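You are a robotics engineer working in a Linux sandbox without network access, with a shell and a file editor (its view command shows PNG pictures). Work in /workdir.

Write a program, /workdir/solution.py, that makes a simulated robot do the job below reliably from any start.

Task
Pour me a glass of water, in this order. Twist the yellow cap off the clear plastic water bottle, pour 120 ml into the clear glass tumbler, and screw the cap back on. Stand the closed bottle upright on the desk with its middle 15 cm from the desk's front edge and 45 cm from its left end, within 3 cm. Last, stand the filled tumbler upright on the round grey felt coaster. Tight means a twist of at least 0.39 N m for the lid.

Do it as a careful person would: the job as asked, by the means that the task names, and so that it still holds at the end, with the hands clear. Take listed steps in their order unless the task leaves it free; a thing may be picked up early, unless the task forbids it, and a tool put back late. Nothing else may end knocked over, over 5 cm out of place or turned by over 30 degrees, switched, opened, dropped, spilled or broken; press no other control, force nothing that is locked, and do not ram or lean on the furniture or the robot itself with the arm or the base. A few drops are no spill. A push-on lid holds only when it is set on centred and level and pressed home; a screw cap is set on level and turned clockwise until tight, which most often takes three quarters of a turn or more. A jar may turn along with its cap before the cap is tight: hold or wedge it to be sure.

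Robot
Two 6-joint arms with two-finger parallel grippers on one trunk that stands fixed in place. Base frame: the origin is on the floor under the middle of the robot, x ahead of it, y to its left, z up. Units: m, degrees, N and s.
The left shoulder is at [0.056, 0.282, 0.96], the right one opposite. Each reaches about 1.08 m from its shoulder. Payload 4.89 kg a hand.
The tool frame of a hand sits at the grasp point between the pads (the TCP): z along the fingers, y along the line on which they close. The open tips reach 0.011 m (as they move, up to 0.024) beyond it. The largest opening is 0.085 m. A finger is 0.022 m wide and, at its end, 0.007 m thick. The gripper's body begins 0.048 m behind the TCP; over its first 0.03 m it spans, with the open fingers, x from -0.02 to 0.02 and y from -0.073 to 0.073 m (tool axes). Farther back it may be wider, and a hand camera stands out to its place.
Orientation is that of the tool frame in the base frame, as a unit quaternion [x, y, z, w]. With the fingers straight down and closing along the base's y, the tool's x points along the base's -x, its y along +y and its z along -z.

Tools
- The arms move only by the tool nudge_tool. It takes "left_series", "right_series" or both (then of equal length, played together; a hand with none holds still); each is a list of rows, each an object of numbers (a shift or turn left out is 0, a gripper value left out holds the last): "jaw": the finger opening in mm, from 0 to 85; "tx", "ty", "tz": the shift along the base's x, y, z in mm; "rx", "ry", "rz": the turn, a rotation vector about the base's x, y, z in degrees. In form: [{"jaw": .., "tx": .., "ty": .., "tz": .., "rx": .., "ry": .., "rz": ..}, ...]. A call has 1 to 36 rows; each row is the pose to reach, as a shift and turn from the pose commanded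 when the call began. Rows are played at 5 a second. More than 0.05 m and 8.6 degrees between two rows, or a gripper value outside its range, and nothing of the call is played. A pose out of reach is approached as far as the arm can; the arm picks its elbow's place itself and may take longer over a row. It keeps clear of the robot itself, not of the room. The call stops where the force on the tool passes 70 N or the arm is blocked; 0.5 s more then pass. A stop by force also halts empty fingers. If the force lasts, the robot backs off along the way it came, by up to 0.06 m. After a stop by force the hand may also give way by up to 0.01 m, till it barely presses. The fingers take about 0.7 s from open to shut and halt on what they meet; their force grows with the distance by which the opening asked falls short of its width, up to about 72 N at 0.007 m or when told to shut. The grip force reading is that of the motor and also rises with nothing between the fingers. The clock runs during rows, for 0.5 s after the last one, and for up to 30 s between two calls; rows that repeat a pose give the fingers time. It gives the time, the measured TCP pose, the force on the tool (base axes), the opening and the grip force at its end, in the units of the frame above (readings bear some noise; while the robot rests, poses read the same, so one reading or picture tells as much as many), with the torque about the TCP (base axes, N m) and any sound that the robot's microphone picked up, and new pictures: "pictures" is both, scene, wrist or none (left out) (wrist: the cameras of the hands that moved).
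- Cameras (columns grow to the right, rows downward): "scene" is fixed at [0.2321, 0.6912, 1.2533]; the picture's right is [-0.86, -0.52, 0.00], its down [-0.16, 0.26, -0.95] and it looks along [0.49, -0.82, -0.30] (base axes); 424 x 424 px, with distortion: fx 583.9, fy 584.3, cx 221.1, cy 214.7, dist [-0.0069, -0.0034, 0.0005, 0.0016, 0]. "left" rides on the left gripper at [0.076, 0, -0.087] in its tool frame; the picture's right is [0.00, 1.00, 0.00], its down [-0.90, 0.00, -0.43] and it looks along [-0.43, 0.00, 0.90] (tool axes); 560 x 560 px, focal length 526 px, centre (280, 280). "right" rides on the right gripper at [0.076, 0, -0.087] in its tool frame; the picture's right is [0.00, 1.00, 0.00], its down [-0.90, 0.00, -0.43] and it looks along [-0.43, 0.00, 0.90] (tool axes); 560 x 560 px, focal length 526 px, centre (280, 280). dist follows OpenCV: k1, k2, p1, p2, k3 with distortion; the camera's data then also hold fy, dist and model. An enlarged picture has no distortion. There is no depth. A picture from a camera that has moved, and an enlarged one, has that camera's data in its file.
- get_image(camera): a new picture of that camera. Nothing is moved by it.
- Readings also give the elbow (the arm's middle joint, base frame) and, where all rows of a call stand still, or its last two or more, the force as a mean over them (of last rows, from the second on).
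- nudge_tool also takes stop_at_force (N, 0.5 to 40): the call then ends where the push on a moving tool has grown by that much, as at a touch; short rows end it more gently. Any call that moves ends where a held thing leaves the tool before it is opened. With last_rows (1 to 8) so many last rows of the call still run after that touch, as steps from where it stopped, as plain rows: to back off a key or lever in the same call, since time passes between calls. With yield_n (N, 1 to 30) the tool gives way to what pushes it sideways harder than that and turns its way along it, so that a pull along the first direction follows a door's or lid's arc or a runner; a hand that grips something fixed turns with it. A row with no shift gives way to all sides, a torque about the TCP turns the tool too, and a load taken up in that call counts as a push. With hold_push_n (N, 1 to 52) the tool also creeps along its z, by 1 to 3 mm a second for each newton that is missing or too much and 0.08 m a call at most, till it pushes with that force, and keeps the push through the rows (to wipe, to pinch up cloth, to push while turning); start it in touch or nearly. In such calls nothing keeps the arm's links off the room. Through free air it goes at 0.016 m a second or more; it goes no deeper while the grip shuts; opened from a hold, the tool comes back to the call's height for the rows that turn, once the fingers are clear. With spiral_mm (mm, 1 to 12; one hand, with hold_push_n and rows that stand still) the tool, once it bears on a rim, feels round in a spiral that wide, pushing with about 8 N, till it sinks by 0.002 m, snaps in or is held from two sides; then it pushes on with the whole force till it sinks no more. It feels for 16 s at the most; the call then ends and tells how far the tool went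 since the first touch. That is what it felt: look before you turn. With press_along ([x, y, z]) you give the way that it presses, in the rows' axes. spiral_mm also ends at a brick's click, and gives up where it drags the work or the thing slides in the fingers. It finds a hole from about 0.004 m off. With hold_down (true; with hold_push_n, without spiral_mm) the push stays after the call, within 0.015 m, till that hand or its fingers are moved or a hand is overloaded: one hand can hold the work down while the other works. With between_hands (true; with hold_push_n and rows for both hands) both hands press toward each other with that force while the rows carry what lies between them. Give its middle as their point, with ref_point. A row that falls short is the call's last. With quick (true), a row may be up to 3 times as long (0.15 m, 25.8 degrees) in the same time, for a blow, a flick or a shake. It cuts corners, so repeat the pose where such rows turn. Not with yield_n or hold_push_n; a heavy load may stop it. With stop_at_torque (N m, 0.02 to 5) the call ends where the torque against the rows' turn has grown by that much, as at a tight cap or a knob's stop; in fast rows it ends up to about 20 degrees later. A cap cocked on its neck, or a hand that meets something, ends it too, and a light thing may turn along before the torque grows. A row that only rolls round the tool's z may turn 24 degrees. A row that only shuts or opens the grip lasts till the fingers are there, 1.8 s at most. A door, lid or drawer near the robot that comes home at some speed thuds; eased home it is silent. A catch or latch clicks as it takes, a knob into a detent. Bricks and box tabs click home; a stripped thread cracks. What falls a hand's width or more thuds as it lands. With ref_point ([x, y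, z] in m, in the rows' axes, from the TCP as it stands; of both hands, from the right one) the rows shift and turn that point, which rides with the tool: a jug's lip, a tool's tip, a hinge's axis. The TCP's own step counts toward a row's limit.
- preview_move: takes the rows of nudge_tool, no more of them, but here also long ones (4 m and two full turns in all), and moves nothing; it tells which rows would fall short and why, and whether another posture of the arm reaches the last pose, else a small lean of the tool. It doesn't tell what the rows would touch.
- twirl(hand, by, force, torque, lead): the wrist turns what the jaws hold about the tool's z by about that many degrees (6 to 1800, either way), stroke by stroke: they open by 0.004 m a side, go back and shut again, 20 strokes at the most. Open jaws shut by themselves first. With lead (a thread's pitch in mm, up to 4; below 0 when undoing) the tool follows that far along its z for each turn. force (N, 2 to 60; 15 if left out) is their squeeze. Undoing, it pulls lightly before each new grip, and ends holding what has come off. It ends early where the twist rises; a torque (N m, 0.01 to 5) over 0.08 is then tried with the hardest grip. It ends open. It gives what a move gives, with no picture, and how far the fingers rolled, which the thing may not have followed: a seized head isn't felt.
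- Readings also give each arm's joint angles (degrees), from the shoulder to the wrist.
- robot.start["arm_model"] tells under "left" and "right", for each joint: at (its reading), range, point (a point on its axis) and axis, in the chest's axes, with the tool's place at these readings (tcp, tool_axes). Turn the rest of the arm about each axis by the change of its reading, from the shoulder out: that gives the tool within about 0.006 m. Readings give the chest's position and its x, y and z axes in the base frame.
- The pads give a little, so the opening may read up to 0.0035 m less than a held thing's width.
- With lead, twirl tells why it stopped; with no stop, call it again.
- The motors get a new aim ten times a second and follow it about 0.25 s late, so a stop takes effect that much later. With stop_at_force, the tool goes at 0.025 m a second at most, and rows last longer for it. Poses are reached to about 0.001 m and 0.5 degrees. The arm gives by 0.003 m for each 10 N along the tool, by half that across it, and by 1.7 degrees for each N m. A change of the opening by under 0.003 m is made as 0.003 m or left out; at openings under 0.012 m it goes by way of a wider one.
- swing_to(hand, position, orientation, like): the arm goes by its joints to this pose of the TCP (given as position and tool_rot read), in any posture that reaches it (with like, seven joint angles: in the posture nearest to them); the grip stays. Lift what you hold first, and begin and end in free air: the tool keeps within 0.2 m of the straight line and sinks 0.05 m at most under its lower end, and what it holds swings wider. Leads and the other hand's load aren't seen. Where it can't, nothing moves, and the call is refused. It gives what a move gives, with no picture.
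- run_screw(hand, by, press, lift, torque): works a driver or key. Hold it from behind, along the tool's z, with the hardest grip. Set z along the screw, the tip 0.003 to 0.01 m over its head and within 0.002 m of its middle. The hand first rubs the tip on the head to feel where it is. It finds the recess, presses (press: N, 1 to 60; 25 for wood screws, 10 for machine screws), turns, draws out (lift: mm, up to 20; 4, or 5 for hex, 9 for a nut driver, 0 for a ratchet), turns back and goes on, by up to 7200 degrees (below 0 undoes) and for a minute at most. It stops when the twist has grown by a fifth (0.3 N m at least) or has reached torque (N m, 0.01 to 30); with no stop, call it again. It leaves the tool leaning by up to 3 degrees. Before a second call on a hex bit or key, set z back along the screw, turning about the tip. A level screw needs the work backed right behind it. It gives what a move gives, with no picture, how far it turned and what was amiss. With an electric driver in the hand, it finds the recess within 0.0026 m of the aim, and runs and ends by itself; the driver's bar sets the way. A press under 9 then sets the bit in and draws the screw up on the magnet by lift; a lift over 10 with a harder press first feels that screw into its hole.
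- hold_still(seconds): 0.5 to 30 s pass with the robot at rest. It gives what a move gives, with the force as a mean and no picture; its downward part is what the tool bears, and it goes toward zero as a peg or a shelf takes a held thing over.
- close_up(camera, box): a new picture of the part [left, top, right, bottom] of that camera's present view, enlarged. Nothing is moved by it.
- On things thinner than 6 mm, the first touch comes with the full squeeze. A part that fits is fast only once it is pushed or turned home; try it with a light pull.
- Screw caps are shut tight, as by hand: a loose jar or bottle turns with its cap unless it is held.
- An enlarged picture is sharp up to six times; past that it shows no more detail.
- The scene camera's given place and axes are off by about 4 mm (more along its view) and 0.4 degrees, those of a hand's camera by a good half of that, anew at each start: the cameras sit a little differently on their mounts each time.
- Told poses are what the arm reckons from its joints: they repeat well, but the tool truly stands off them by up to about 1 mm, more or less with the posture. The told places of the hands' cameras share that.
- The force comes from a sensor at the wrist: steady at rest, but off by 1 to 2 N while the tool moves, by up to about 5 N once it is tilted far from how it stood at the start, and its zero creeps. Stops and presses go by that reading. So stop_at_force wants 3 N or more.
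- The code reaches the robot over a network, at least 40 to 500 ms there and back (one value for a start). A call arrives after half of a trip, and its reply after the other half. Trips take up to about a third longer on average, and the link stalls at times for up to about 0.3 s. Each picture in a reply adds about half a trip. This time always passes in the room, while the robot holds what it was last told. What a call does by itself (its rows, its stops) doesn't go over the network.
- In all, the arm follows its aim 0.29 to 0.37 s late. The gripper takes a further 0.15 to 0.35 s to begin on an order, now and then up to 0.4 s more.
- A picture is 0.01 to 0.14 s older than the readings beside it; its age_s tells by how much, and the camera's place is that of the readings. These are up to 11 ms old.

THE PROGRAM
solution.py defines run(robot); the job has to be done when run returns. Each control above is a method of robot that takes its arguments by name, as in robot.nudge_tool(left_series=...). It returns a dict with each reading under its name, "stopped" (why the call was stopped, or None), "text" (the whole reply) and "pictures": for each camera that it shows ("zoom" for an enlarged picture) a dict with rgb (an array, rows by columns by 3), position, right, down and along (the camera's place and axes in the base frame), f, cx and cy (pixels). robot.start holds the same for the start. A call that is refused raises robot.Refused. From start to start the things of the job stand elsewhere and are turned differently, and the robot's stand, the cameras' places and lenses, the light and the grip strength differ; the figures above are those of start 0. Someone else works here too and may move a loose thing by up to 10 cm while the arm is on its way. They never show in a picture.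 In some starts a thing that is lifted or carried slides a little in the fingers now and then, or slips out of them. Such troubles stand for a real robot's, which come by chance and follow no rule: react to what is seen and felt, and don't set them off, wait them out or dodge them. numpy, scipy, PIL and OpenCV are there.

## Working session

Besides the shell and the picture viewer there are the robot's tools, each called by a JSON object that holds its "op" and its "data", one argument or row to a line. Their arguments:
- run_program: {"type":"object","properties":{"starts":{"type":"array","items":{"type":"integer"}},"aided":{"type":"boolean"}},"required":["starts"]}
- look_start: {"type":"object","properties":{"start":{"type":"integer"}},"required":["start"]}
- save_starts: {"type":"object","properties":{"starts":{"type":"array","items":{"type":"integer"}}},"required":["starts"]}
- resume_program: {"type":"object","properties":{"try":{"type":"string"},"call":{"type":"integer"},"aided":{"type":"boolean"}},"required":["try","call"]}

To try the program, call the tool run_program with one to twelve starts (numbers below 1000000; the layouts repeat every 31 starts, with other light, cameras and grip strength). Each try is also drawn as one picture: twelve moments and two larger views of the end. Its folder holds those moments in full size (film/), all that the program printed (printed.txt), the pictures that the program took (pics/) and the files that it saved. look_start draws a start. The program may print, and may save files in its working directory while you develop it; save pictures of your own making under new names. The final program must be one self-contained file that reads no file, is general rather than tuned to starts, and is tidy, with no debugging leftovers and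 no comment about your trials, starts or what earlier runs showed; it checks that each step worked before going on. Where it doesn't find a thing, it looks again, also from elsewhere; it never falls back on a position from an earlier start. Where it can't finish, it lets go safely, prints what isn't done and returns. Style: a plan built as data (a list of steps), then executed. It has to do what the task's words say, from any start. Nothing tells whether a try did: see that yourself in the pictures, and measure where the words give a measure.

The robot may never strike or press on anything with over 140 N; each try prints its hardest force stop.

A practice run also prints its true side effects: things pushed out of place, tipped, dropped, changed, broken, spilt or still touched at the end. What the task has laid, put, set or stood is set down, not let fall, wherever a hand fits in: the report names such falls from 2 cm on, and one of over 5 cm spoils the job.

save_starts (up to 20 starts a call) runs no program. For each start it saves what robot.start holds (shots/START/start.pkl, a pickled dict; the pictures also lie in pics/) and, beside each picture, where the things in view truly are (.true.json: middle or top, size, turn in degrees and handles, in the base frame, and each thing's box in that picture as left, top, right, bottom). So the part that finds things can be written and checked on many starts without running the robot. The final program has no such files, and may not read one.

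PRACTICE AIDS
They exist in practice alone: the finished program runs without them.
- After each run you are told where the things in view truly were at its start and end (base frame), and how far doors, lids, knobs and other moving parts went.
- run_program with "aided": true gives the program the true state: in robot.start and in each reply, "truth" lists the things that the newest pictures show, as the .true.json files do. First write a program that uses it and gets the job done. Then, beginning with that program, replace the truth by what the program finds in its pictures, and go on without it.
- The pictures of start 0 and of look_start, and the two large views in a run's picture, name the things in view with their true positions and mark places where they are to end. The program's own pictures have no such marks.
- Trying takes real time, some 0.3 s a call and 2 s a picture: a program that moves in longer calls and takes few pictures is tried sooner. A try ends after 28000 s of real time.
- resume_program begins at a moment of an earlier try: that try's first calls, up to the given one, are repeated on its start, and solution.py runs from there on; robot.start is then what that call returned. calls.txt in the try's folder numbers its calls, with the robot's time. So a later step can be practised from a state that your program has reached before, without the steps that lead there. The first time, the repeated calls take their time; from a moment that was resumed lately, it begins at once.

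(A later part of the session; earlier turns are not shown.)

```bash
cd /workdir; n=$(grep -n "tumbler holds" runs/020_start213/trace.txt | cut -d: -f1); tail -n +$n runs/020_start213/trace.txt | grep -v "# patch" | cut -c1-215 | sed -n 24,125p
```

```text
   # neck ((0.7842 -0.0201) (0.7854 -0.0233))
249 t=341.5 [1172] nudge  r n=6  p=[0.7701, 0.0172, 1.0345] j6=-164.7 w=0.0299 F=[-0.1, 0.0, -0.8] M=[0.0, -0.03, 0.01]
250 t=342.8 [1175] nudge  r n=3  p=[0.7869, -0.0191, 0.9998] j6=-168.2 w=0.0299 F=[-0.6, 0.3, -0.7] M=[-0.05, -0.09, 0.01]
251 t=None [1177] get_i {'camera': 'right'}
      T lid [0.787, -0.019, 1.013] tilt 1 yaw -18.0 z [1.006, 1.02]
   # cap slid 0.0232
252 t=347.0 [1188] nudge {'stop_at_force': 5.0} r n=18  p=[0.787, -0.0205, 0.9566] j6=-168.3 w=0.0299 F=[-0.2, 0.2, 0.4] M=[-0.07, -0.08, 0.01] STOP stopped in row 17 (right hand): the force on the tool changed by a
   # touch 0.0048
253 t=348.8 [1191] nudge  r n=2 49.2 p=[0.7859, -0.0198, 0.9565] j6=-168.2 w=0.0492 F=[-0.7, 0.5, -0.5] M=[-0.07, -0.1, 0.0]
254 t=349.9 [1193] nudge  r n=2  p=[0.7874, -0.0196, 0.9564] j6=-168.2 w=0.0492 F=[-0.6, 0.5, -0.6] M=[-0.08, -0.09, 0.01]
255 t=351.2 [1196] nudge  r n=3  p=[0.7874, -0.0195, 0.9564] j6=-167.6 w=0.0492 F=[-0.3, 0.5, -0.7] M=[-0.07, -0.05, 0.01]
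256 t=352.7 [1199] nudge {'stop_at_force': 6.0} r n=4  p=[0.7869, -0.0204, 0.9751] j6=-167.8 w=0.0492 F=[-0.5, 0.0, -0.8] M=[0.0, -0.09, -0.01]
257 t=355.0 [1203] nudge  r n=2 23.7 p=[0.7869, -0.0201, 0.9755] j6=-167.8 w=0.0329 F=[0.0, 0.4, -0.5] M=[0.04, -0.05, -0.01]
258 t=356.8 [1207] nudge  r n=2 49.2 p=[0.7869, -0.0201, 0.9755] j6=-167.8 w=0.0499 F=[-0.2, -0.2, -0.7] M=[0.02, -0.05, 0.0]
259 t=357.9 [1210] nudge  r n=2  p=[0.7848, -0.0216, 0.975] j6=-168.2 w=0.0499 F=[-0.5, 0.4, -0.2] M=[-0.05, -0.08, -0.01]
260 t=359.8 [1214] nudge  r n=6  p=[0.785, -0.0216, 0.9751] j6=-69.0 w=0.0499 F=[-0.6, 0.2, -0.6] M=[-0.03, -0.09, 0.0]
261 t=361.5 [1219] nudge  r n=5  p=[0.7844, -0.0214, 0.9751] j6=10.2 w=0.0499 F=[-0.1, -0.1, -0.7] M=[0.01, -0.03, -0.01]
262 t=362.5 [1221] nudge {'stop_at_force': 6.0} r n=1  p=[0.7845, -0.0215, 0.9749] j6=10.1 w=0.0499 F=[-0.1, 0.0, -0.9] M=[0.0, 0.0, -0.01]
263 t=365.0 [1226] nudge  r n=2 23.7 p=[0.7852, -0.0214, 0.9752] j6=10.0 w=0.0324 F=[0.6, 2.2, 2.1] M=[0.03, -0.03, -0.01]
264 t=366.1 [1228] hold_ {'seconds': 0.5} L[-4.12, -4.11, 3.88] R[0.5, 2.33, 2.02]
265 t=372.8 [1248] nudge {'stop_at_torque': 0.2, 'hold_push_n': 5} r n=20  p=[0.7853, -0.0227, 0.9748] j6=149.8 w=0.0324 F=[-0.4, -1.5, 5.5] M=[-0.09, -0.05, 0.0]
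266 t=374.7 [1252] nudge {'stop_at_force': 6.0} r n=6  p=[0.7854, -0.0219, 0.9887] j6=150.0 w=0.0324 F=[-0.2, 0.4, -1.1] M=[-0.08, -0.04, -0.02]
267 t=376.6 [1256] nudge  r n=6  p=[0.7853, -0.022, 0.9885] j6=50.5 w=0.0324 F=[-0.9, 0.5, -0.9] M=[-0.07, -0.13, -0.01]
268 t=378.5 [1260] nudge  r n=6  p=[0.7853, -0.0221, 0.9888] j6=-68.4 w=0.0324 F=[-0.4, 0.2, -0.7] M=[-0.03, -0.06, 0.0]
269 t=380.4 [1264] nudge  r n=6  p=[0.7855, -0.0217, 0.9887] j6=-168.3 w=0.0324 F=[-0.3, 0.4, -0.4] M=[-0.06, -0.06, 0.0]
270 t=381.5 [1267] nudge  r n=2  p=[0.7845, -0.0212, 1.0001] j6=-168.2 w=0.0324 F=[-0.5, 0.3, -1.5] M=[-0.05, -0.08, 0.0]
271 t=None [1269] get_i {'camera': 'right'}
      T lid [0.782, -0.021, 0.988] tilt 29 yaw 156.0 z [0.972, 1.005]
   # cap slid -0.0033
272 t=383.7 [1274] nudge {'stop_at_force': 5.0} r n=9  p=[0.7843, -0.0214, 0.9871] j6=-167.6 w=0.0324 F=[-1.0, 0.2, 0.2] M=[-0.07, -0.07, 0.01] STOP stopped in row 7 (right hand): the force on the tool changed by as
   # touch 0.0088
273 t=387.4 [1284] nudge {'hold_push_n': 8, 'spiral_mm': 5} r n=5  p=[0.7841, -0.0224, 0.9752] j6=-167.7 w=0.0329 F=[-1.2, -0.6, 0.8] M=[-0.04, -0.04, 0.03] STOP stopped in row 5 (right hand): it sank and bears agai
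   # seat -0.0031 (-0.0007 -0.0007)
274 t=388.5 [1287] hold_ {'seconds': 0.5} L[-2.18, -2.11, 3.15] R[-1.04, -0.53, 0.76]
275 t=394.9 [1306] nudge {'stop_at_torque': 0.2, 'hold_push_n': 5} r n=23  p=[0.7848, -0.021, 0.9751] j6=-9.0 w=0.0329 F=[-0.5, 2.6, 6.4] M=[0.05, -0.11, 0.01]
276 t=401.5 [1324] nudge {'stop_at_torque': 0.2, 'hold_push_n': 5} r n=23  p=[0.7841, -0.0234, 0.975] j6=149.8 w=0.0329 F=[2.0, 1.7, 7.4] M=[-0.11, -0.09, 0.0]
277 t=403.4 [1328] nudge {'stop_at_force': 6.0} r n=6  p=[0.784, -0.0245, 0.9875] j6=149.9 w=0.0329 F=[-0.3, 0.1, -0.9] M=[-0.01, -0.04, -0.01]
278 t=405.3 [1332] nudge  r n=6  p=[0.7843, -0.0244, 0.9877] j6=50.8 w=0.0329 F=[-0.2, 0.1, -0.5] M=[-0.01, -0.05, 0.0]
279 t=407.2 [1336] nudge  r n=6  p=[0.7838, -0.0241, 0.9876] j6=-68.9 w=0.0329 F=[-0.1, 0.5, -0.8] M=[-0.09, -0.03, -0.01]
280 t=409.1 [1339] nudge  r n=6  p=[0.7838, -0.024, 0.9878] j6=-168.1 w=0.0324 F=[0.0, 0.3, -1.0] M=[-0.05, -0.01, -0.01]
281 t=410.2 [1342] nudge  r n=2  p=[0.7846, -0.0222, 0.9993] j6=-168.0 w=0.0324 F=[-0.2, 0.1, -1.3] M=[-0.02, -0.03, -0.02]
282 t=None [1344] get_i {'camera': 'right'}
      T lid [0.782, -0.022, 0.988] tilt 29 yaw 156.0 z [0.972, 1.004]
   # cap slid -0.0033
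283 t=412.5 [1348] nudge {'stop_at_force': 5.0} r n=9  p=[0.7844, -0.0224, 0.987] j6=-168.4 w=0.0324 F=[-0.6, 0.6, 0.3] M=[-0.13, 0.01, 0.02] STOP stopped in row 7 (right hand): the force on the tool changed by as m
   # touch 0.0087
284 t=415.4 [1353] nudge {'hold_push_n': 8, 'spiral_mm': 5} r n=5  p=[0.7839, -0.0228, 0.9752] j6=-168.4 w=0.0324 F=[-0.2, -0.6, 1.2] M=[0.03, -0.02, 0.02] STOP stopped in row 5 (right hand): it sank and bears again
   # seat -0.0031 (-0.0009 -0.0011)
285 t=416.4 [1355] hold_ {'seconds': 0.5} L[-3.69, -1.95, 2.77] R[-0.08, -0.49, 0.9]
286 t=423.4 [1374] nudge {'stop_at_torque': 0.2, 'hold_push_n': 5} r n=23  p=[0.7843, -0.0213, 0.9752] j6=-9.1 w=0.0324 F=[1.6, 3.6, 4.1] M=[-0.01, -0.11, 0.02]
287 t=430.4 [1395] nudge {'stop_at_torque': 0.2, 'hold_push_n': 5} r n=23  p=[0.7844, -0.0236, 0.9753] j6=149.8 w=0.0324 F=[1.7, 3.0, 4.8] M=[-0.11, -0.04, 0.0]
288 t=432.3 [1402] nudge {'stop_at_force': 6.0} r n=6  p=[0.7832, -0.0245, 0.9878] j6=150.0 w=0.0324 F=[0.2, 0.3, -0.9] M=[-0.05, 0.02, -0.01]
PRINT Could not screw the cap back on: the cap did not catch the thread.
289 t=434.0 [1406] nudge  l n=2 85.0 p=[0.7837, -0.02, 0.8404] j6=0.3 w=0.0849 F=[-3.6, -2.6, 2.7] M=[0.26, 0.34, 0.67]
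290 t=437.3 [1413] nudge  l n=13  p=[0.6385, 0.0684, 1.0595] j6=-4.4 w=0.0849 F=[-3.3, -2.0, 1.7] M=[0.23, 0.08, 0.54]
291 t=439.8 [1419] nudge  l n=9  p=[0.5, 0.3293, 1.1496] j6=-10.1 w=0.0849 F=[-2.7, -3.0, 2.1] M=[0.24, 0.12, 0.46]
292 t=441.1 [1422] nudge  r n=3  p=[0.7839, -0.024, 1.0611] j6=149.6 w=0.0324 F=[0.5, 0.0, -1.2] M=[-0.01, 0.06, -0.01]
293 t=444.4 [1429] nudge  r n=13  p=[0.6358, -0.1834, 1.1068] j6=72.8 w=0.0324 F=[0.2, 0.5, -0.9] M=[-0.07, 0.02, 0.01]
294 t=447.9 [1437] nudge  r n=13  p=[0.5, -0.33, 1.1498] j6=-5.7 w=0.0324 F=[-0.1, 0.3, -0.4] M=[-0.05, 0.0, -0.01]
295 t=450.0 [1442] nudge  l n=7  p=[0.5202, 0.1202, 1.1502] j6=16.0 w=0.0849 F=[-2.9, -2.3, 2.0] M=[0.19, 0.05, 0.33]
296 t=None [1444] get_i {'camera': 'left'}
      T lid [0.503, -0.33, 1.138] tilt 29 yaw -32.0 z [1.122, 1.154]
297 t=452.4 [1449] nudge  l n=8  p=[0.5199, 0.3802, 1.1501] j6=-12.2 w=0.0849 F=[-2.0, -3.9, 2.2] M=[0.31, 0.15, 0.52]
298 t=None [1450] get_i {'camera': 'left'}
      T lid [0.503, -0.329, 1.138] tilt 29 yaw -32.0 z [1.121, 1.154]
299 t=453.9 [1453] nudge  l n=3  p=[0.5005, 0.3297, 1.1497] j6=-9.6 w=0.0849 F=[-2.4, -2.7, 1.8] M=[0.2, 0.1, 0.41]
300 t=456.4 [1459] nudge  r n=9  p=[0.6798, -0.0996, 1.1994] j6=16.0 w=0.0324 F=[-0.2, 0.0, -0.8] M=[-0.02, -0.05, -0.01]
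301 t=None [1460] get_i {'camera': 'right'}
      T lid [0.682, -0.099, 1.188] tilt 29 yaw -31.0 z [1.171, 1.204]
302 t=458.8 [1465] nudge  r n=8  p=[0.6805, -0.3606, 1.2008] j6=-6.7 w=0.0324 F=[0.2, 0.2, -0.9] M=[-0.04, 0.02, 0.0]
303 t=None [1466] get_i {'camera': 'right'}
      T lid [0.683, -0.36, 1.189] tilt 29 yaw -32.0 z [1.173, 1.206]
304 t=461.0 [1470] nudge  r n=6  p=[0.4997, -0.3295, 1.1495] j6=-5.7 w=0.0324 F=[0.1, -0.1, -0.6] M=[0.01, 0.0, 0.01]
   # found bottle (0.7846 -0.0219)
   # glass (0.8860 -0.1390 0.7500) 0.4680
   # found tumbler (0.8860 -0.1390)
   # plan ()
305 t=465.1 [1479] nudge  l n=9  p=[0.6386, 0.0663, 1.0592] j6=-4.7 w=0.0849 F=[-2.9, -2.2, 3.2] M=[0.34, 0.3, 0.55]
306 t=None [1480] get_i {'camera': 'left'}
      T lid [0.503, -0.33, 1.138] tilt 28 yaw -31.0 z [1.122, 1.155]
   # found bottle (0.7874 -0.0231)
307 t=467.1 [1484] nudge  l n=6  p=[0.7194, 0.0196, 0.9004] j6=0.2 w=0.0849 F=[-4.0, -2.5, 3.5] M=[0.31, 0.45, 0.7]
308 t=None [1486] get_i {'camera': 'left'}
   # found bottle (0.7878 -0.0229)
309 t=468.8 [1489] nudge  l n=4  p=[0.7876, -0.0233, 0.9001] j6=0.2 w=0.0849 F=[-3.2, -3.0, 3.3] M=[0.29, 0.4, 0.69]
310 t=None [1490] get_i {'camera': 'left'}
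   # found bottle None
311 t=472.0 [1495] nudge  l n=12  p=[0.6397, 0.0666, 1.0602] j6=-4.7 w=0.0849 F=[-3.4, -2.3, 2.4] M=[0.3, 0.17, 0.59]
312 t=474.5 [1500] nudge  l n=9  p=[0.4996, 0.3295, 1.1501] j6=-10.1 w=0.0849 F=[-2.9, -2.9, 1.9] M=[0.24, 0.07, 0.45]
313 t=476.6 [1504] nudge  l n=7  p=[0.5205, 0.1204, 1.1494] j6=15.9 w=0.0849 F=[-2.3, -2.9, 1.9] M=[0.24, 0.11, 0.39]
314 t=None [1505] get_i {'camera': 'left'}
315 t=479.1 [1511] nudge  l n=8  p=[0.5201, 0.3797, 1.151] j6=-11.8 w=0.0849 F=[-1.9, -2.2, 2.6] M=[0.17, 0.19, 0.3]
316 t=None [1512] get_i {'camera': 'left'}
      T lid [0.503, -0.329, 1.138] tilt 28 yaw -31.0 z [1.122, 1.155]
317 t=480.5 [1516] nudge  l n=3  p=[0.5002, 0.3304, 1.1489] j6=-9.9 w=0.0849 F=[-3.1, -2.7, 1.9] M=[0.23, 0.08, 0.42]
318 t=483.0 [1522] nudge  r n=9  p=[0.6794, -0.0995, 1.1998] j6=16.5 w=0.0313 F=[-0.4, -0.1, -0.7] M=[0.0, -0.06, 0.0]
319 t=None [1523] get_i {'camera': 'right'}
      T lid [0.681, -0.099, 1.187] tilt 28 yaw -32.0 z [1.171, 1.202]
320 t=485.6 [1530] nudge  r n=8  p=[0.6807, -0.361, 1.2007] j6=-7.3 w=0.0313 F=[-0.2, 0.3, -0.7] M=[-0.06, -0.02, 0.0]
321 t=None [1532] get_i {'camera': 'right'}
      T lid [0.683, -0.361, 1.187] tilt 27 yaw -32.0 z [1.171, 1.203]
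322 t=487.7 [1536] nudge  r n=6  p=[0.5, -0.3289, 1.149] j6=-5.5 w=0.0313 F=[0.1, 0.3, -0.6] M=[-0.04, 0.0, -0.01]
```

```bash
cd /workdir; ls; ls dev src runs | head -120; wc -l src/*; cat dev/build.sh
```

```text
dev
pics
runs
shots
solution.py
src
start0
dev:
build.sh
calib.py
capslide.py
dump.py
e1.py
e2.py
e3.py
e30.py
e31.py
e32.py
e33.py
e34.py
e4.py
e5.py
e6.py
ed.py
kin.py
lib.py
lv.py
m2.py
mock.py
mont.py
p1.py
p2.py
p3.py
sum.sh
t1.py
t10.py
t11.py
t12.py
t13.py
t14.py
t15.py
t16.py
t17.py
t18.py
t2.py
t20.py
t21.py
t21b.py
t22.py
t23.py
t24.py
t25.py
t26.py
t27.py
t28.py
t29.py
t3.py
t30.py
t4.py
t5.py
t6.py
t7.py
t7b.py
t8.py
t9.py
t9b.py
trace.py
tv.py
vis.py
weigh.py
x_paths.py

runs:
003_start18
004_start0
005_start0
006_start0
007_start1
007_start12
007_start13
007_start14
007_start15
007_start17
007_start2
007_start24
007_start30
007_start4
007_start7
007_start9
008_start0
008_start14
008_start15
008_start9
009_start0
010_start0
010_start1
010_start13
010_start24
011_start0
011_start1
011_start2
011_start3
012_start4
012_start5
012_start6
012_start7
013_start0
013_start5
013_start6
013_start8
014_start12
014_start13
014_start17
014_start24
015_start10
015_start11
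015_start14
015_start15
015_start16
015_start17
015_start18
015_start19
015_start25
015_start27
015_start30
015_start9
016_start14
  130 src/a_head.py
  344 src/b_vision.py
  236 src/c_room.py
  183 src/d_arm.py
  509 src/e_job.py
 1402 total
#!/bin/bash
cd /workdir
if [ "$1" = final ]; then cat src/[a-e]_*.py | grep -v '^ *note(' > solution.py
else cat src/[a-e]_*.py dev/trace.py $1 > solution.py; fi
python3 -m pyflakes solution.py 2>/dev/null; python3 -c "import ast;ast.parse(open('/workdir/solution.py').read())"; wc -l solution.py
```

```bash
cd /workdir; cat src/a_head.py src/b_vision.py
```

```text
"""Pour a glass of water with two arms.

The left hand holds the bottle from the side. The right hand turns the cap, watches the
water level with its camera and carries the tumbler. Lengths are in metres, angles in
degrees and volumes in millilitres.
"""
from collections import namedtuple
from functools import lru_cache
from itertools import chain, islice

import cv2
import numpy as np
from scipy.optimize import least_squares
from scipy.spatial.transform import Rotation

# What is asked for.
POUR_ML = 120.0
FROM_FRONT, FROM_LEFT = 0.15, 0.45
TIGHT_NM = 0.39

# The things; heights count from each thing's foot.
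DESK_Z = 0.75
CLEAR_DEPTH, EDGE_ROUNDING = 0.27, 0.003
COASTER_R, COASTER_H = 0.048, 0.005
GLASS_H, GLASS_FLOOR, GLASS_RIM_H = 0.092, 0.0103, 0.0907
GLASS_FOOT_R, GLASS_TOP_R, GLASS_RIM_R, GLASS_FLOOR_R = 0.0346, 0.0396, 0.0384, 0.0328
GLASS_FLARE = 0.055
BOTTLE_R, BOTTLE_H, LIP_R = 0.032, 0.213, 0.012
CAP_R, CAP_LOW, CAP_TOP = 0.0157, 0.2033, 0.2163
RING_LOW, RING_TOP = 0.1970, 0.2015

THINGS = ("bottle", "coaster", "tumbler")
ON_BOTTLE, IN_HAND, DROPPED = "on the bottle", "in the hand", "on the desk"
VESSELS = {"bottle": (BOTTLE_R, CAP_TOP), "tumbler": (GLASS_TOP_R, GLASS_H)}

# The arms. A pose is x, y, z, heading, dip and roll; at roll 0 the camera is on top.
BASES = {"left": np.array([0.06, 0.42, 0.96]), "right": np.array([0.06, -0.42, 0.96])}
SIDES = {"left": 1.0, "right": -1.0}
UPPER_ARM, FOREARM, WRIST_ASIDE, WRIST_LINK, HAND_LENGTH, REACH = 0.425, 0.392, 0.134, 0.1, 0.242, 0.803
CAMERA_AT = np.array([0.0757, 0.0, -0.0873])
CAMERA_AXES = np.array([[0.0, 1.0, 0.0], [-0.9028, 0.0, -0.43], [-0.43, 0.0, 0.9028]]).T
ROW_KEYS = ("tx", "ty", "tz", "rx", "ry", "rz")
OPEN = 0.085
RESTS = {"left": (0.5, 0.33, 1.15, -5, 25, 0), "right": (0.5, -0.33, 1.15, 0, 90, 180)}
POSTURES = {"left": (0, 0, 0, 110, 20, -70, 0), "right": (0, 0, 0, 90, 90, 90, 0)}
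TRAVEL, LIFT, COASTER_LIFT = 0.31, 0.02, 0.036
SQUEEZE, LEAST_LOAD_N = 0.0075, 1.4
CAP_GRIP_H, CAP_SEAT_H, CAP_WIDTH, THREAD_PITCH = 0.222, 0.225, 0.0312, 0.003
FIRST_ROLL, LAST_ROLL = 12, 348

# The rounds of looks over the desk: each hand's poses, and how well the tumbler's faint outline has to fit by then.
LOOKOUTS = (
    ({"left": ((0.52, 0.12, 1.15, 0, 30, 0), (0.52, 0.38, 1.15, 0, 30, 0)),
      "right": ((0.68, -0.10, 1.2, 0, 90, 180), (0.68, -0.36, 1.2, 0, 90, 180))}, 0.33),
    ({"left": ((0.62, 0.05, 1.1, -15, 25, 0), (0.64, 0.3, 1.1, -10, 25, 0)),
      "right": ((0.7, 0.0, 1.12, 20, 75, 180), (0.72, -0.25, 1.12, 0, 75, 180))}, 0.24),
)

# A grip's approach lists how far back, how high and how dipped the hand is at each look.
Grip = namedtuple("Grip", "hand thing height dip roll width approach")
BOTTLE_GRIP = Grip("left", "bottle", 0.09, 0, 0, 0.0632, ((0.17, TRAVEL, 15), (0.08, 0.15, 0), (0.0, 0.15, 0)))
GLASS_GRIP = Grip("right", "tumbler", 0.066, 42, 180, 0.0772, ((0.13, TRAVEL, 75), (0.1, 0.15, 50), (0.075, 0.07, 42)))
SPARE_GRIP = Grip("left", "tumbler", 0.062, 15, 0, 0.0768, ((0.2, TRAVEL, 25), (0.13, 0.15, 15), (0.075, 0.066, 15)))
GRIPS = (BOTTLE_GRIP, GLASS_GRIP, SPARE_GRIP)

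UP = np.array([0.0, 0.0, 1.0])


class Failed(Exception):
    """A step could not be done."""


# ---------------------------------------------------------------- geometry

def turn(vector):
    return Rotation.from_rotvec(vector, degrees=True).as_matrix()


def turn_between(a, b):
    return Rotation.from_matrix(b @ a.T).as_rotvec(degrees=True)


def axes_of(poses):
    return Rotation.from_euler("ZYZ", np.asarray(poses)[..., 3:] + [0, 90, 180], degrees=True).as_matrix()


def dense(path, step=0.02, swing=5.0):
    """The poses along a path, no farther apart than step and swing."""
    path = np.array(path, float)
    poses = [path[:1]]
    for a, b in zip(path, path[1:]):
        count = max(np.linalg.norm((b - a)[:3]) / step, np.abs((b - a)[3:]).sum() / swing, 1)
        poses.append(np.linspace(a, b, int(np.ceil(count)) + 1)[1:])
    return np.vstack(poses)


def raised(pose, by):
    return np.add(pose, [0, 0, by, 0, 0, 0])


def toward(heading):
    return np.array([np.cos(np.radians(heading)), np.sin(np.radians(heading)), 0.0])


def bearing(vector):
    return float(np.degrees(np.arctan2(vector[1], vector[0])))


def at(place, height=0.0):
    """The point at this height over the desk."""
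    return np.array([place[0], place[1], DESK_Z + height])


def apart(a, b):
    return float(np.hypot(a[0] - b[0], a[1] - b[1]))


def circle(count, first=0.0, last=360.0):
    """Unit points of a level arc, and their tangents."""
    a = np.radians(first + (last - first) * (np.arange(count) + 0.5) / count)
    return np.c_[np.cos(a), np.sin(a), 0 * a], np.c_[-np.sin(a), np.cos(a), 0 * a]


def grid(*axes):
    return np.stack(np.meshgrid(*axes, indexing="ij"), -1).reshape(-1, len(axes))


def around(reach, step):
    return step * np.arange(-round(reach / step), round(reach / step) + 1)


# ---------------------------------------------------------------- seeing

class View:
    """A picture with its camera."""

    def __init__(self, rgb, position, axes, f, centre):
        self.rgb, self.position, self.axes, self.f = rgb, position, axes, f
        self.centre = np.array(centre, float)
        self.grey = rgb.astype(np.float32).mean(2)
        self.fields = {}

    @classmethod
    def of(cls, picture, shift):
        """The view of a hand's picture; shift corrects the camera's place, in tool axes."""
        axes = np.column_stack([picture[name] for name in ("right", "down", "along")])
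        view = cls(picture["rgb"], picture["position"], axes, picture["f"], (picture["cx"], picture["cy"]))
        return view.shifted(shift)

    def in_tool(self, shift):
        """The same picture, seen in the frame of the tool that carries the camera."""
        return View(self.rgb, CAMERA_AT + shift, CAMERA_AXES, self.f, self.centre)

    def project(self, points):
        local = (points - self.position) @ self.axes
        return self.centre + self.f * local[..., :2] / np.maximum(local[..., 2:], 1e-3)

    def ray(self, pixel):
        return self.axes @ np.r_[(np.asarray(pixel) - self.centre) / self.f, 1.0]

    def shifted(self, shift):
        """The same view with its camera's place corrected by a shift in tool axes."""
        return View(self.rgb, self.position + self.axes @ CAMERA_AXES.T @ shift, self.axes, self.f, self.centre)

    def box(self, point, reach):
        """The square of the picture that holds everything within reach of a point."""
        size = len(self.rgb)
        half = min(reach * self.f / np.linalg.norm(point - self.position), size / 2)
        middle = np.clip(self.project(point), half, size - half)
        return [int(value) for value in np.r_[middle - half, middle + half]]

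    def read(self, image, pixels, outside=0.0):
        flat = pixels.reshape(-1, pixels.shape[-2], 2).astype(np.float32) - 0.5
        parts = [cv2.remap(image, flat[i:i + 30000], None, cv2.INTER_LINEAR, borderValue=(outside,) * 3)
                 for i in range(0, len(flat), 30000)]
        return np.concatenate(parts).reshape(pixels.shape[:-1] + image.shape[2:])

    def brightness(self, blur=1.0):
        return np.log(cv2.GaussianBlur(self.grey, (0, 0), blur) + 15.0)

    def edge_field(self, spread, floor):
        """The doubled-angle direction of the gradient, faded where it is no more than grain."""
        if (spread, floor) not in self.fields:
            image = self.brightness()
            gx, gy = cv2.Sobel(image, cv2.CV_32F, 1, 0), cv2.Sobel(image, cv2.CV_32F, 0, 1)
            power = gx * gx + gy * gy
            power += floor ** 2 * np.median(power) + 1e-9
            field = np.dstack([(gx * gx - gy * gy) / power, 2 * gx * gy / power])
            self.fields[spread, floor] = cv2.GaussianBlur(field, (0, 0), spread)
        return self.fields[spread, floor]

    def edge_match(self, points, tangents, spread, floor=2.5):
        """How well the picture's edges run along the given curve points, from -1 to 1."""
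        pixels = self.project(points)
        t = self.project(points + 1e-3 * tangents) - pixels
        tx, ty = t[..., 0], t[..., 1]
        field = self.read(self.edge_field(spread, floor), pixels)
        return -(field[..., 0] * (tx * tx - ty * ty) + field[..., 1] * 2 * tx * ty) / (tx * tx + ty * ty + 1e-12)


def camera_shift(views):
    """How far a hand's camera sits off its told place, from the side faces of the open fingers."""
    along, across = np.linspace(-0.018, 0.008, 20), np.linspace(0.0452, 0.0497, 10)
    inner = np.array([[0.011, side * 0.0447, z] for side in (1, -1) for z in along])
    outer = np.array([[0.011, side * 0.0502, z] for side in (1, -1) for z in along])
    tip = np.array([[0.011, side * y, 0.0100] for side in (1, -1) for y in across])
    points = np.vstack([inner, outer, tip])
    tangents = np.array([UP] * 80 + [[0.0, 1.0, 0.0]] * 20)
    outward = np.sign(inner * [0, 1, 0]) * 0.0006
    views = [view.in_tool(np.zeros(3)) for view in views]
    best = np.zeros(3)
    for reach, step, spread in ((0.007, 0.0007, 1.4), (0.001, 0.0002, 0.7)):
        shifts = best + grid(*[around(reach, step)] * 3)[:, None]
        score = 0.0
        for view in views:
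            image = view.brightness()
            rise = (view.read(image, view.project(inner + outward - shifts))
                    - view.read(image, view.project(inner - outward - shifts)))
            score += view.edge_match(points - shifts, tangents, spread, 8.0).mean(1) + 0.4 * np.tanh(rise / 0.3).mean(1)
        best = shifts[score.argmax(), 0]
    return best


def desk_edge(views, origins, way):
    """How far from a row of points, along way, the dark desk top ends in a straight edge, or None."""
    steps = np.arange(0.0, 0.45, 0.002)
    points = origins[:, None] + steps[:, None] * way
    values = np.vstack([view.read(view.brightness(1.5), view.project(points), np.nan) for view in views])
    rises = cv2.filter2D(values, -1, np.r_[-np.ones(4), 0, np.ones(4)][None] / 4)
    scores = np.nansum(np.tanh(rises / 0.3), 0) / np.maximum(np.isfinite(rises).sum(0), len(origins))
    if scores.max() < 0.55:
        return None
    first = np.argmax(scores > 0.8 * scores.max())
    return float(steps[first + scores[first:first + 4].argmax()])


def find_desk(views):
    """The x of the desk's front edge and the y of its left end, or None."""
    x, y = 0.9, 0.25
    to_front = desk_edge(views, grid([x], np.arange(-0.5, 0.4, 0.01), [DESK_Z]), toward(180))
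    if to_front is None:
        return None
    to_end = desk_edge(views, grid(x - to_front + np.arange(0.03, 0.22, 0.005), [y], [DESK_Z]), toward(90))
    return None if to_end is None else (x - to_front + EDGE_ROUNDING, y + to_end)


def best_place(score, area, steps):
    """Coarse-to-fine search for the place (x, y) with the highest score(places, step)."""
    places = grid(np.arange(area[0], area[1], steps[0]), np.arange(area[2], area[3], steps[0]))
    for step, finer in zip(steps, steps[1:] + (None,)):
        values = np.concatenate([score(places[i:i + 4000], step) for i in range(0, len(places), 4000)])
        best = places[values.argmax()]
        if finer:
            places = best + grid(around(1.5 * step, finer), around(1.5 * step, finer))
    return best, float(values.max())


def find_coaster(views, area):
    """The middle of a light disc of the coaster's size on the dark desk, or None."""
    rim = circle(36)[0]
    images = [view.brightness(1.5) for view in views]

    def score(places, step):
        middles = np.c_[places, np.full(len(places), DESK_Z + COASTER_H)][:, None]
        gap = 0.002 + step / 2
        values = []
        for view, image in zip(views, images):
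            inside, outside = (view.read(image, view.project(middles + r * rim), np.nan)
                               for r in (COASTER_R - gap, COASTER_R + gap))
            values.append(np.nan_to_num(np.tanh((inside - outside) / 0.7)).mean(1))
        return np.max(values, 0) + 0.1 * np.mean(values, 0)

    place, value = best_place(score, area, (0.006, 0.002, 0.001))
    return place if value > 0.45 else None


def glass_match(view, feet, spread):
    """How well the outline of a tumbler standing at each of these foot points fits the picture."""
    ring, along = circle(48)
    way = (view.position - feet) * [1, 1, 0]
    distance = np.linalg.norm(way, axis=1, keepdims=True)
    way = way / distance
    across = np.cross(UP, way)
    feet = feet[:, None]
    rim = view.edge_match(feet + GLASS_RIM_H * UP + GLASS_RIM_R * ring, along, spread).mean(1)
    floor = view.edge_match(feet + GLASS_FLOOR * UP + GLASS_FLOOR_R * ring[::2], along[::2], spread).mean(1)
    c, s = circle(12, -70, 70)[0][:, :2].T[..., None]
    foot = view.edge_match(feet + GLASS_FOOT_R * (c * way[:, None] + s * across[:, None]),
                           c * across[:, None] - s * way[:, None], spread).mean(1)
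    heights = np.linspace(0.008, 0.084, 12)[:, None]
    lean = np.minimum((GLASS_FOOT_R + GLASS_FLARE * (view.position[2] - DESK_Z)) / distance, 1.0)
    sides = 0.0
    for side in (1, -1):
        out = (lean * way + side * np.sqrt(1 - lean ** 2) * across)[:, None]
        line = feet + (GLASS_FOOT_R - 0.0003 + GLASS_FLARE * heights) * out + heights * UP
        sides += view.edge_match(line, UP + GLASS_FLARE * out, spread).mean(1) / 2
    rings = 0.65 * rim + 0.2 * floor + 0.15 * foot
    return 0.35 * rings + 0.15 * sides + 0.5 * np.minimum(rings, sides + 0.1)


def find_glass(views, area, bottle, lift, expected, least):
    """The place of the tumbler, or None; the bottle's own outline is left out.

    In the last steps the height may give a little, for what is left of the cameras' errors."""
    def match(feet, step):
        values = []
        for view in views:
            pixels = step * view.f / np.linalg.norm(feet.mean(0) - view.position)
            values.append(glass_match(view, feet, max(0.8, round(0.8 * pixels) / 2)))
        return np.sort(values, 0)[-2:].mean(0) * (np.linalg.norm(feet[:, :2] - bottle, axis=1) > 0.065)

    def score(places, step):
        return match(np.c_[places, np.full(len(places), DESK_Z + lift)], step)

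    foot = at(best_place(score, area, (0.004, 0.0015))[0], lift)
    for reach, rise, step in ((0.009, 0.003, 0.001), (0.0015, 0.001, 0.0005)):
        feet = foot + grid(around(reach, step), around(reach, step), around(rise, step))
        values = match(feet, step)
        best = np.argmax(values - 30.0 * np.abs(feet[:, 2] - DESK_Z - lift))
        foot = feet[best]
    note("glass", foot, values[best])
    return foot[:2] if values[best] > (0.2 if apart(foot, expected) < 0.008 else least) else None


def glass_foot(view, place):
    """The foot point at which the tumbler's outline fits this one picture best."""
    foot = at(place)
    for reach, step, spread in ((0.005, 0.001, 2.5), (0.0015, 0.0003, 1.0)):
        feet = foot + grid(*[around(reach, step)] * 3)
        foot = feet[glass_match(view, feet, spread).argmax()]
    return foot


def yellow_patches(view):
    """The outlines (pixels) of the saturated yellow patches, largest first."""
    r, g, b = cv2.split(cv2.GaussianBlur(view.rgb.astype(np.float32), (0, 0), 0.8))
    yellow = np.minimum(r, 1.15 * g) - b
    mask = (yellow > 0.42 * (r + 12)) & (g > 0.55 * r) & (g < 1.12 * r) & (yellow > 22)
    count, labels, stats, _ = cv2.connectedComponentsWithStats(
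        cv2.morphologyEx(mask.astype(np.uint8), cv2.MORPH_CLOSE, np.ones((7, 7), np.uint8)))
    patches = []
    for k in sorted(range(1, count), key=lambda k: -stats[k, 4])[:8]:
        if stats[k, 4] > 60:
            own = (labels == k) & mask
            near = cv2.dilate(own.astype(np.uint8), np.ones((3, 3), np.uint8)) > 0
            strong = near & (yellow > 0.45 * cv2.dilate(yellow, np.ones((7, 7), np.uint8)))
            rows, columns = np.nonzero(strong if strong.any() else own)
            patches.append(cv2.convexHull(np.c_[columns, rows].astype(np.float32))[:, 0] + 0.5)
    return patches


def fit_outline(view, outline, shape, start, weights, sides):
    """Fit the convex outline of shape(parameters) to a patch; weights tie them to their start.

    Gives the parameters and the remaining misfit in metres."""
    ways = circle(32, *sides)[0][:, :2]
    extent = (outline @ ways.T).max(0) + 0.3

    def misfit(p):
        return (view.project(shape(p)) @ ways.T).max(0) - extent

    fit = least_squares(lambda p: np.r_[misfit(p), weights * (p - start)], start,
                        loss="soft_l1", x_scale=0.001, max_nfev=40).x
    scale = np.linalg.norm(shape(fit).mean(0) - view.position) / view.f
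    return fit, float(np.abs(misfit(fit)).mean() * scale)


def band(low, top, rounded=0.0):
    """Points on the edges of an upright band as wide as the cap."""
    ring = circle(48)[0]
    return np.vstack([CAP_R * ring + low * UP, CAP_R * ring + (top - rounded) * UP,
                      (CAP_R - 0.3 * rounded) * ring + (top - 0.3 * rounded) * UP, (CAP_R - rounded) * ring + top * UP])


def find_band(view, points, area, spread):
    """The place under the yellow patch that has the shape of these points, or None.

    The outline counts up to spread degrees to either side of its lower edge."""
    found = []
    middle = points.mean(0)
    for outline in yellow_patches(view):
        low, high = outline.min(0), outline.max(0)
        if low.min() < 2 or high.max() > len(view.rgb) - 2:
            continue
        ray = view.ray((low + high) / 2)
        start = view.position + ray * 2 * CAP_R * view.f / max(high[0] - low[0], 1.0) - middle
        if abs(start[2] - DESK_Z) > 0.08:
            continue
        start = at(start)
        lower = bearing(view.project(start) - view.project(start + middle))
        foot, misfit = fit_outline(view, outline, lambda p: points + p, start, np.array([0, 0, 3000.0]),
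                                   (lower - spread, lower + spread))
        inside = area[0] < foot[0] < area[1] and area[2] < foot[1] < area[3]
        if inside and misfit < 0.0011 and abs(foot[2] - DESK_Z) < 0.008:
            found.append((misfit, foot[:2]))
    return min(found, key=lambda item: item[0])[1] if found else None


def find_bottle(views, area, closed):
    """The place of the bottle from its cap and ring, or from the bare side of the ring alone, or None."""
    points, spread = (band(RING_LOW, CAP_TOP, 0.0025), 180) if closed else (band(RING_LOW, RING_TOP), 105)
    places = [find_band(view, points, area, spread) for view in views]
    places = [place for place in places if place is not None]
    return np.median(places, 0) if places else None


def fit_patch(view, shape, weights, reach, sides):
    """The shifts, at most reach, with which shape(shifts) covers these sides of a yellow patch, or None."""
    start = np.zeros(len(weights))
    size = np.ptp(view.project(shape(start)), axis=0).max()
    fits = [fit_outline(view, outline, shape, start, np.array(weights), sides) for outline in yellow_patches(view)
            if np.ptp(outline, axis=0).max() > 0.7 * size]
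    note("patch", fits)
    fits = [(misfit, shifts) for shifts, misfit in fits if misfit < 0.0015 and np.abs(shifts).max() < reach]
    return min(fits, key=lambda fit: fit[0])[1] if fits else None


def cap_slide(view):
    """How far the held cap has slid into the hand, in a view in the tool's frame; None if it is gone."""
    points = (CAP_GRIP_H + 0.0015) * UP - band(CAP_LOW, CAP_TOP, 0.0025)
    shifts = fit_patch(view, lambda p: points - p[0] * UP, [30.0], 0.03, (55.0, 125.0))
    return None if shifts is None else shifts[0]


def neck_slide(view, middle, axes):
    """How far the ring of a tilted bottle is off, in the holding tool's axes, or None.

    middle is where the gripped point is thought to be. A slide along the bottle shows only from the side."""
    points = band(RING_LOW, RING_TOP)[:, ::-1] - [BOTTLE_GRIP.height, 0, 0]
    ring = middle + axes @ points.mean(0)
    bare = bearing(view.project(ring) - view.project(ring + 0.01 * axes[:, 0]))
    weights = [250.0 if axes[2, 0] > 0.5 else 1e5, 30.0]
    shifts = fit_patch(view, lambda p: middle + (points + [p[0], 0, p[1]]) @ axes.T, weights, 0.05,
                       (bare - 70, bare + 70))
    return None if shifts is None else np.array([shifts[0], 0.0, shifts[1]])


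class Gauge:
    """Reads the tumbler's content off its far wall, where the water begins as a lighter haze."""

    LEVELS = np.arange(0.003, 0.049, 0.0002)
    REFRACTION, MENISCUS = 0.0015, 0.0017

    def __init__(self, view, foot):
        way = bearing(foot - view.position)
        radii = GLASS_FLOOR_R - self.REFRACTION + GLASS_FLARE * self.LEVELS
        self.foot = foot
        self.wall = (foot + radii[:, None, None] * circle(60, way - 55, way + 55)[0]
                     + (GLASS_FLOOR + self.LEVELS)[:, None, None] * UP)
        self.fit = glass_match(view, foot[None], 1.5)[0]
        self.blank = self.unroll(view)

    @staticmethod
    def volume(level):
        top = GLASS_FLOOR_R + GLASS_FLARE * level
        return 1e6 * np.pi * level * (GLASS_FLOOR_R ** 2 + GLASS_FLOOR_R * top + top ** 2) / 3

    def unroll(self, view):
        return view.read(view.brightness(0.8), view.project(self.wall))

    def in_place(self, view):
        return glass_match(view, self.foot[None], 1.5)[0] > 0.4 * self.fit

    def read(self, view):
        """The volume under the highest new step from light to dark; 0 where no new water shows."""
        step = np.r_[np.ones(8), 0, 0, 0, -np.ones(8)].astype(np.float32)[:, None] / 8
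        drop = np.median(cv2.filter2D(self.unroll(view) - self.blank, -1, step), 1)
        steps = np.flatnonzero(drop > 0.055)
        note("level", drop.max())
        if not len(steps):
            return 0.0
        near = slice(max(steps[-1] - 12, 0), steps[-1] + 4)
        weights = np.maximum(drop[near] - 0.6 * drop[near].max(), 0)
        return float(self.volume(np.average(self.LEVELS[near], weights=weights) - self.MENISCUS))
```

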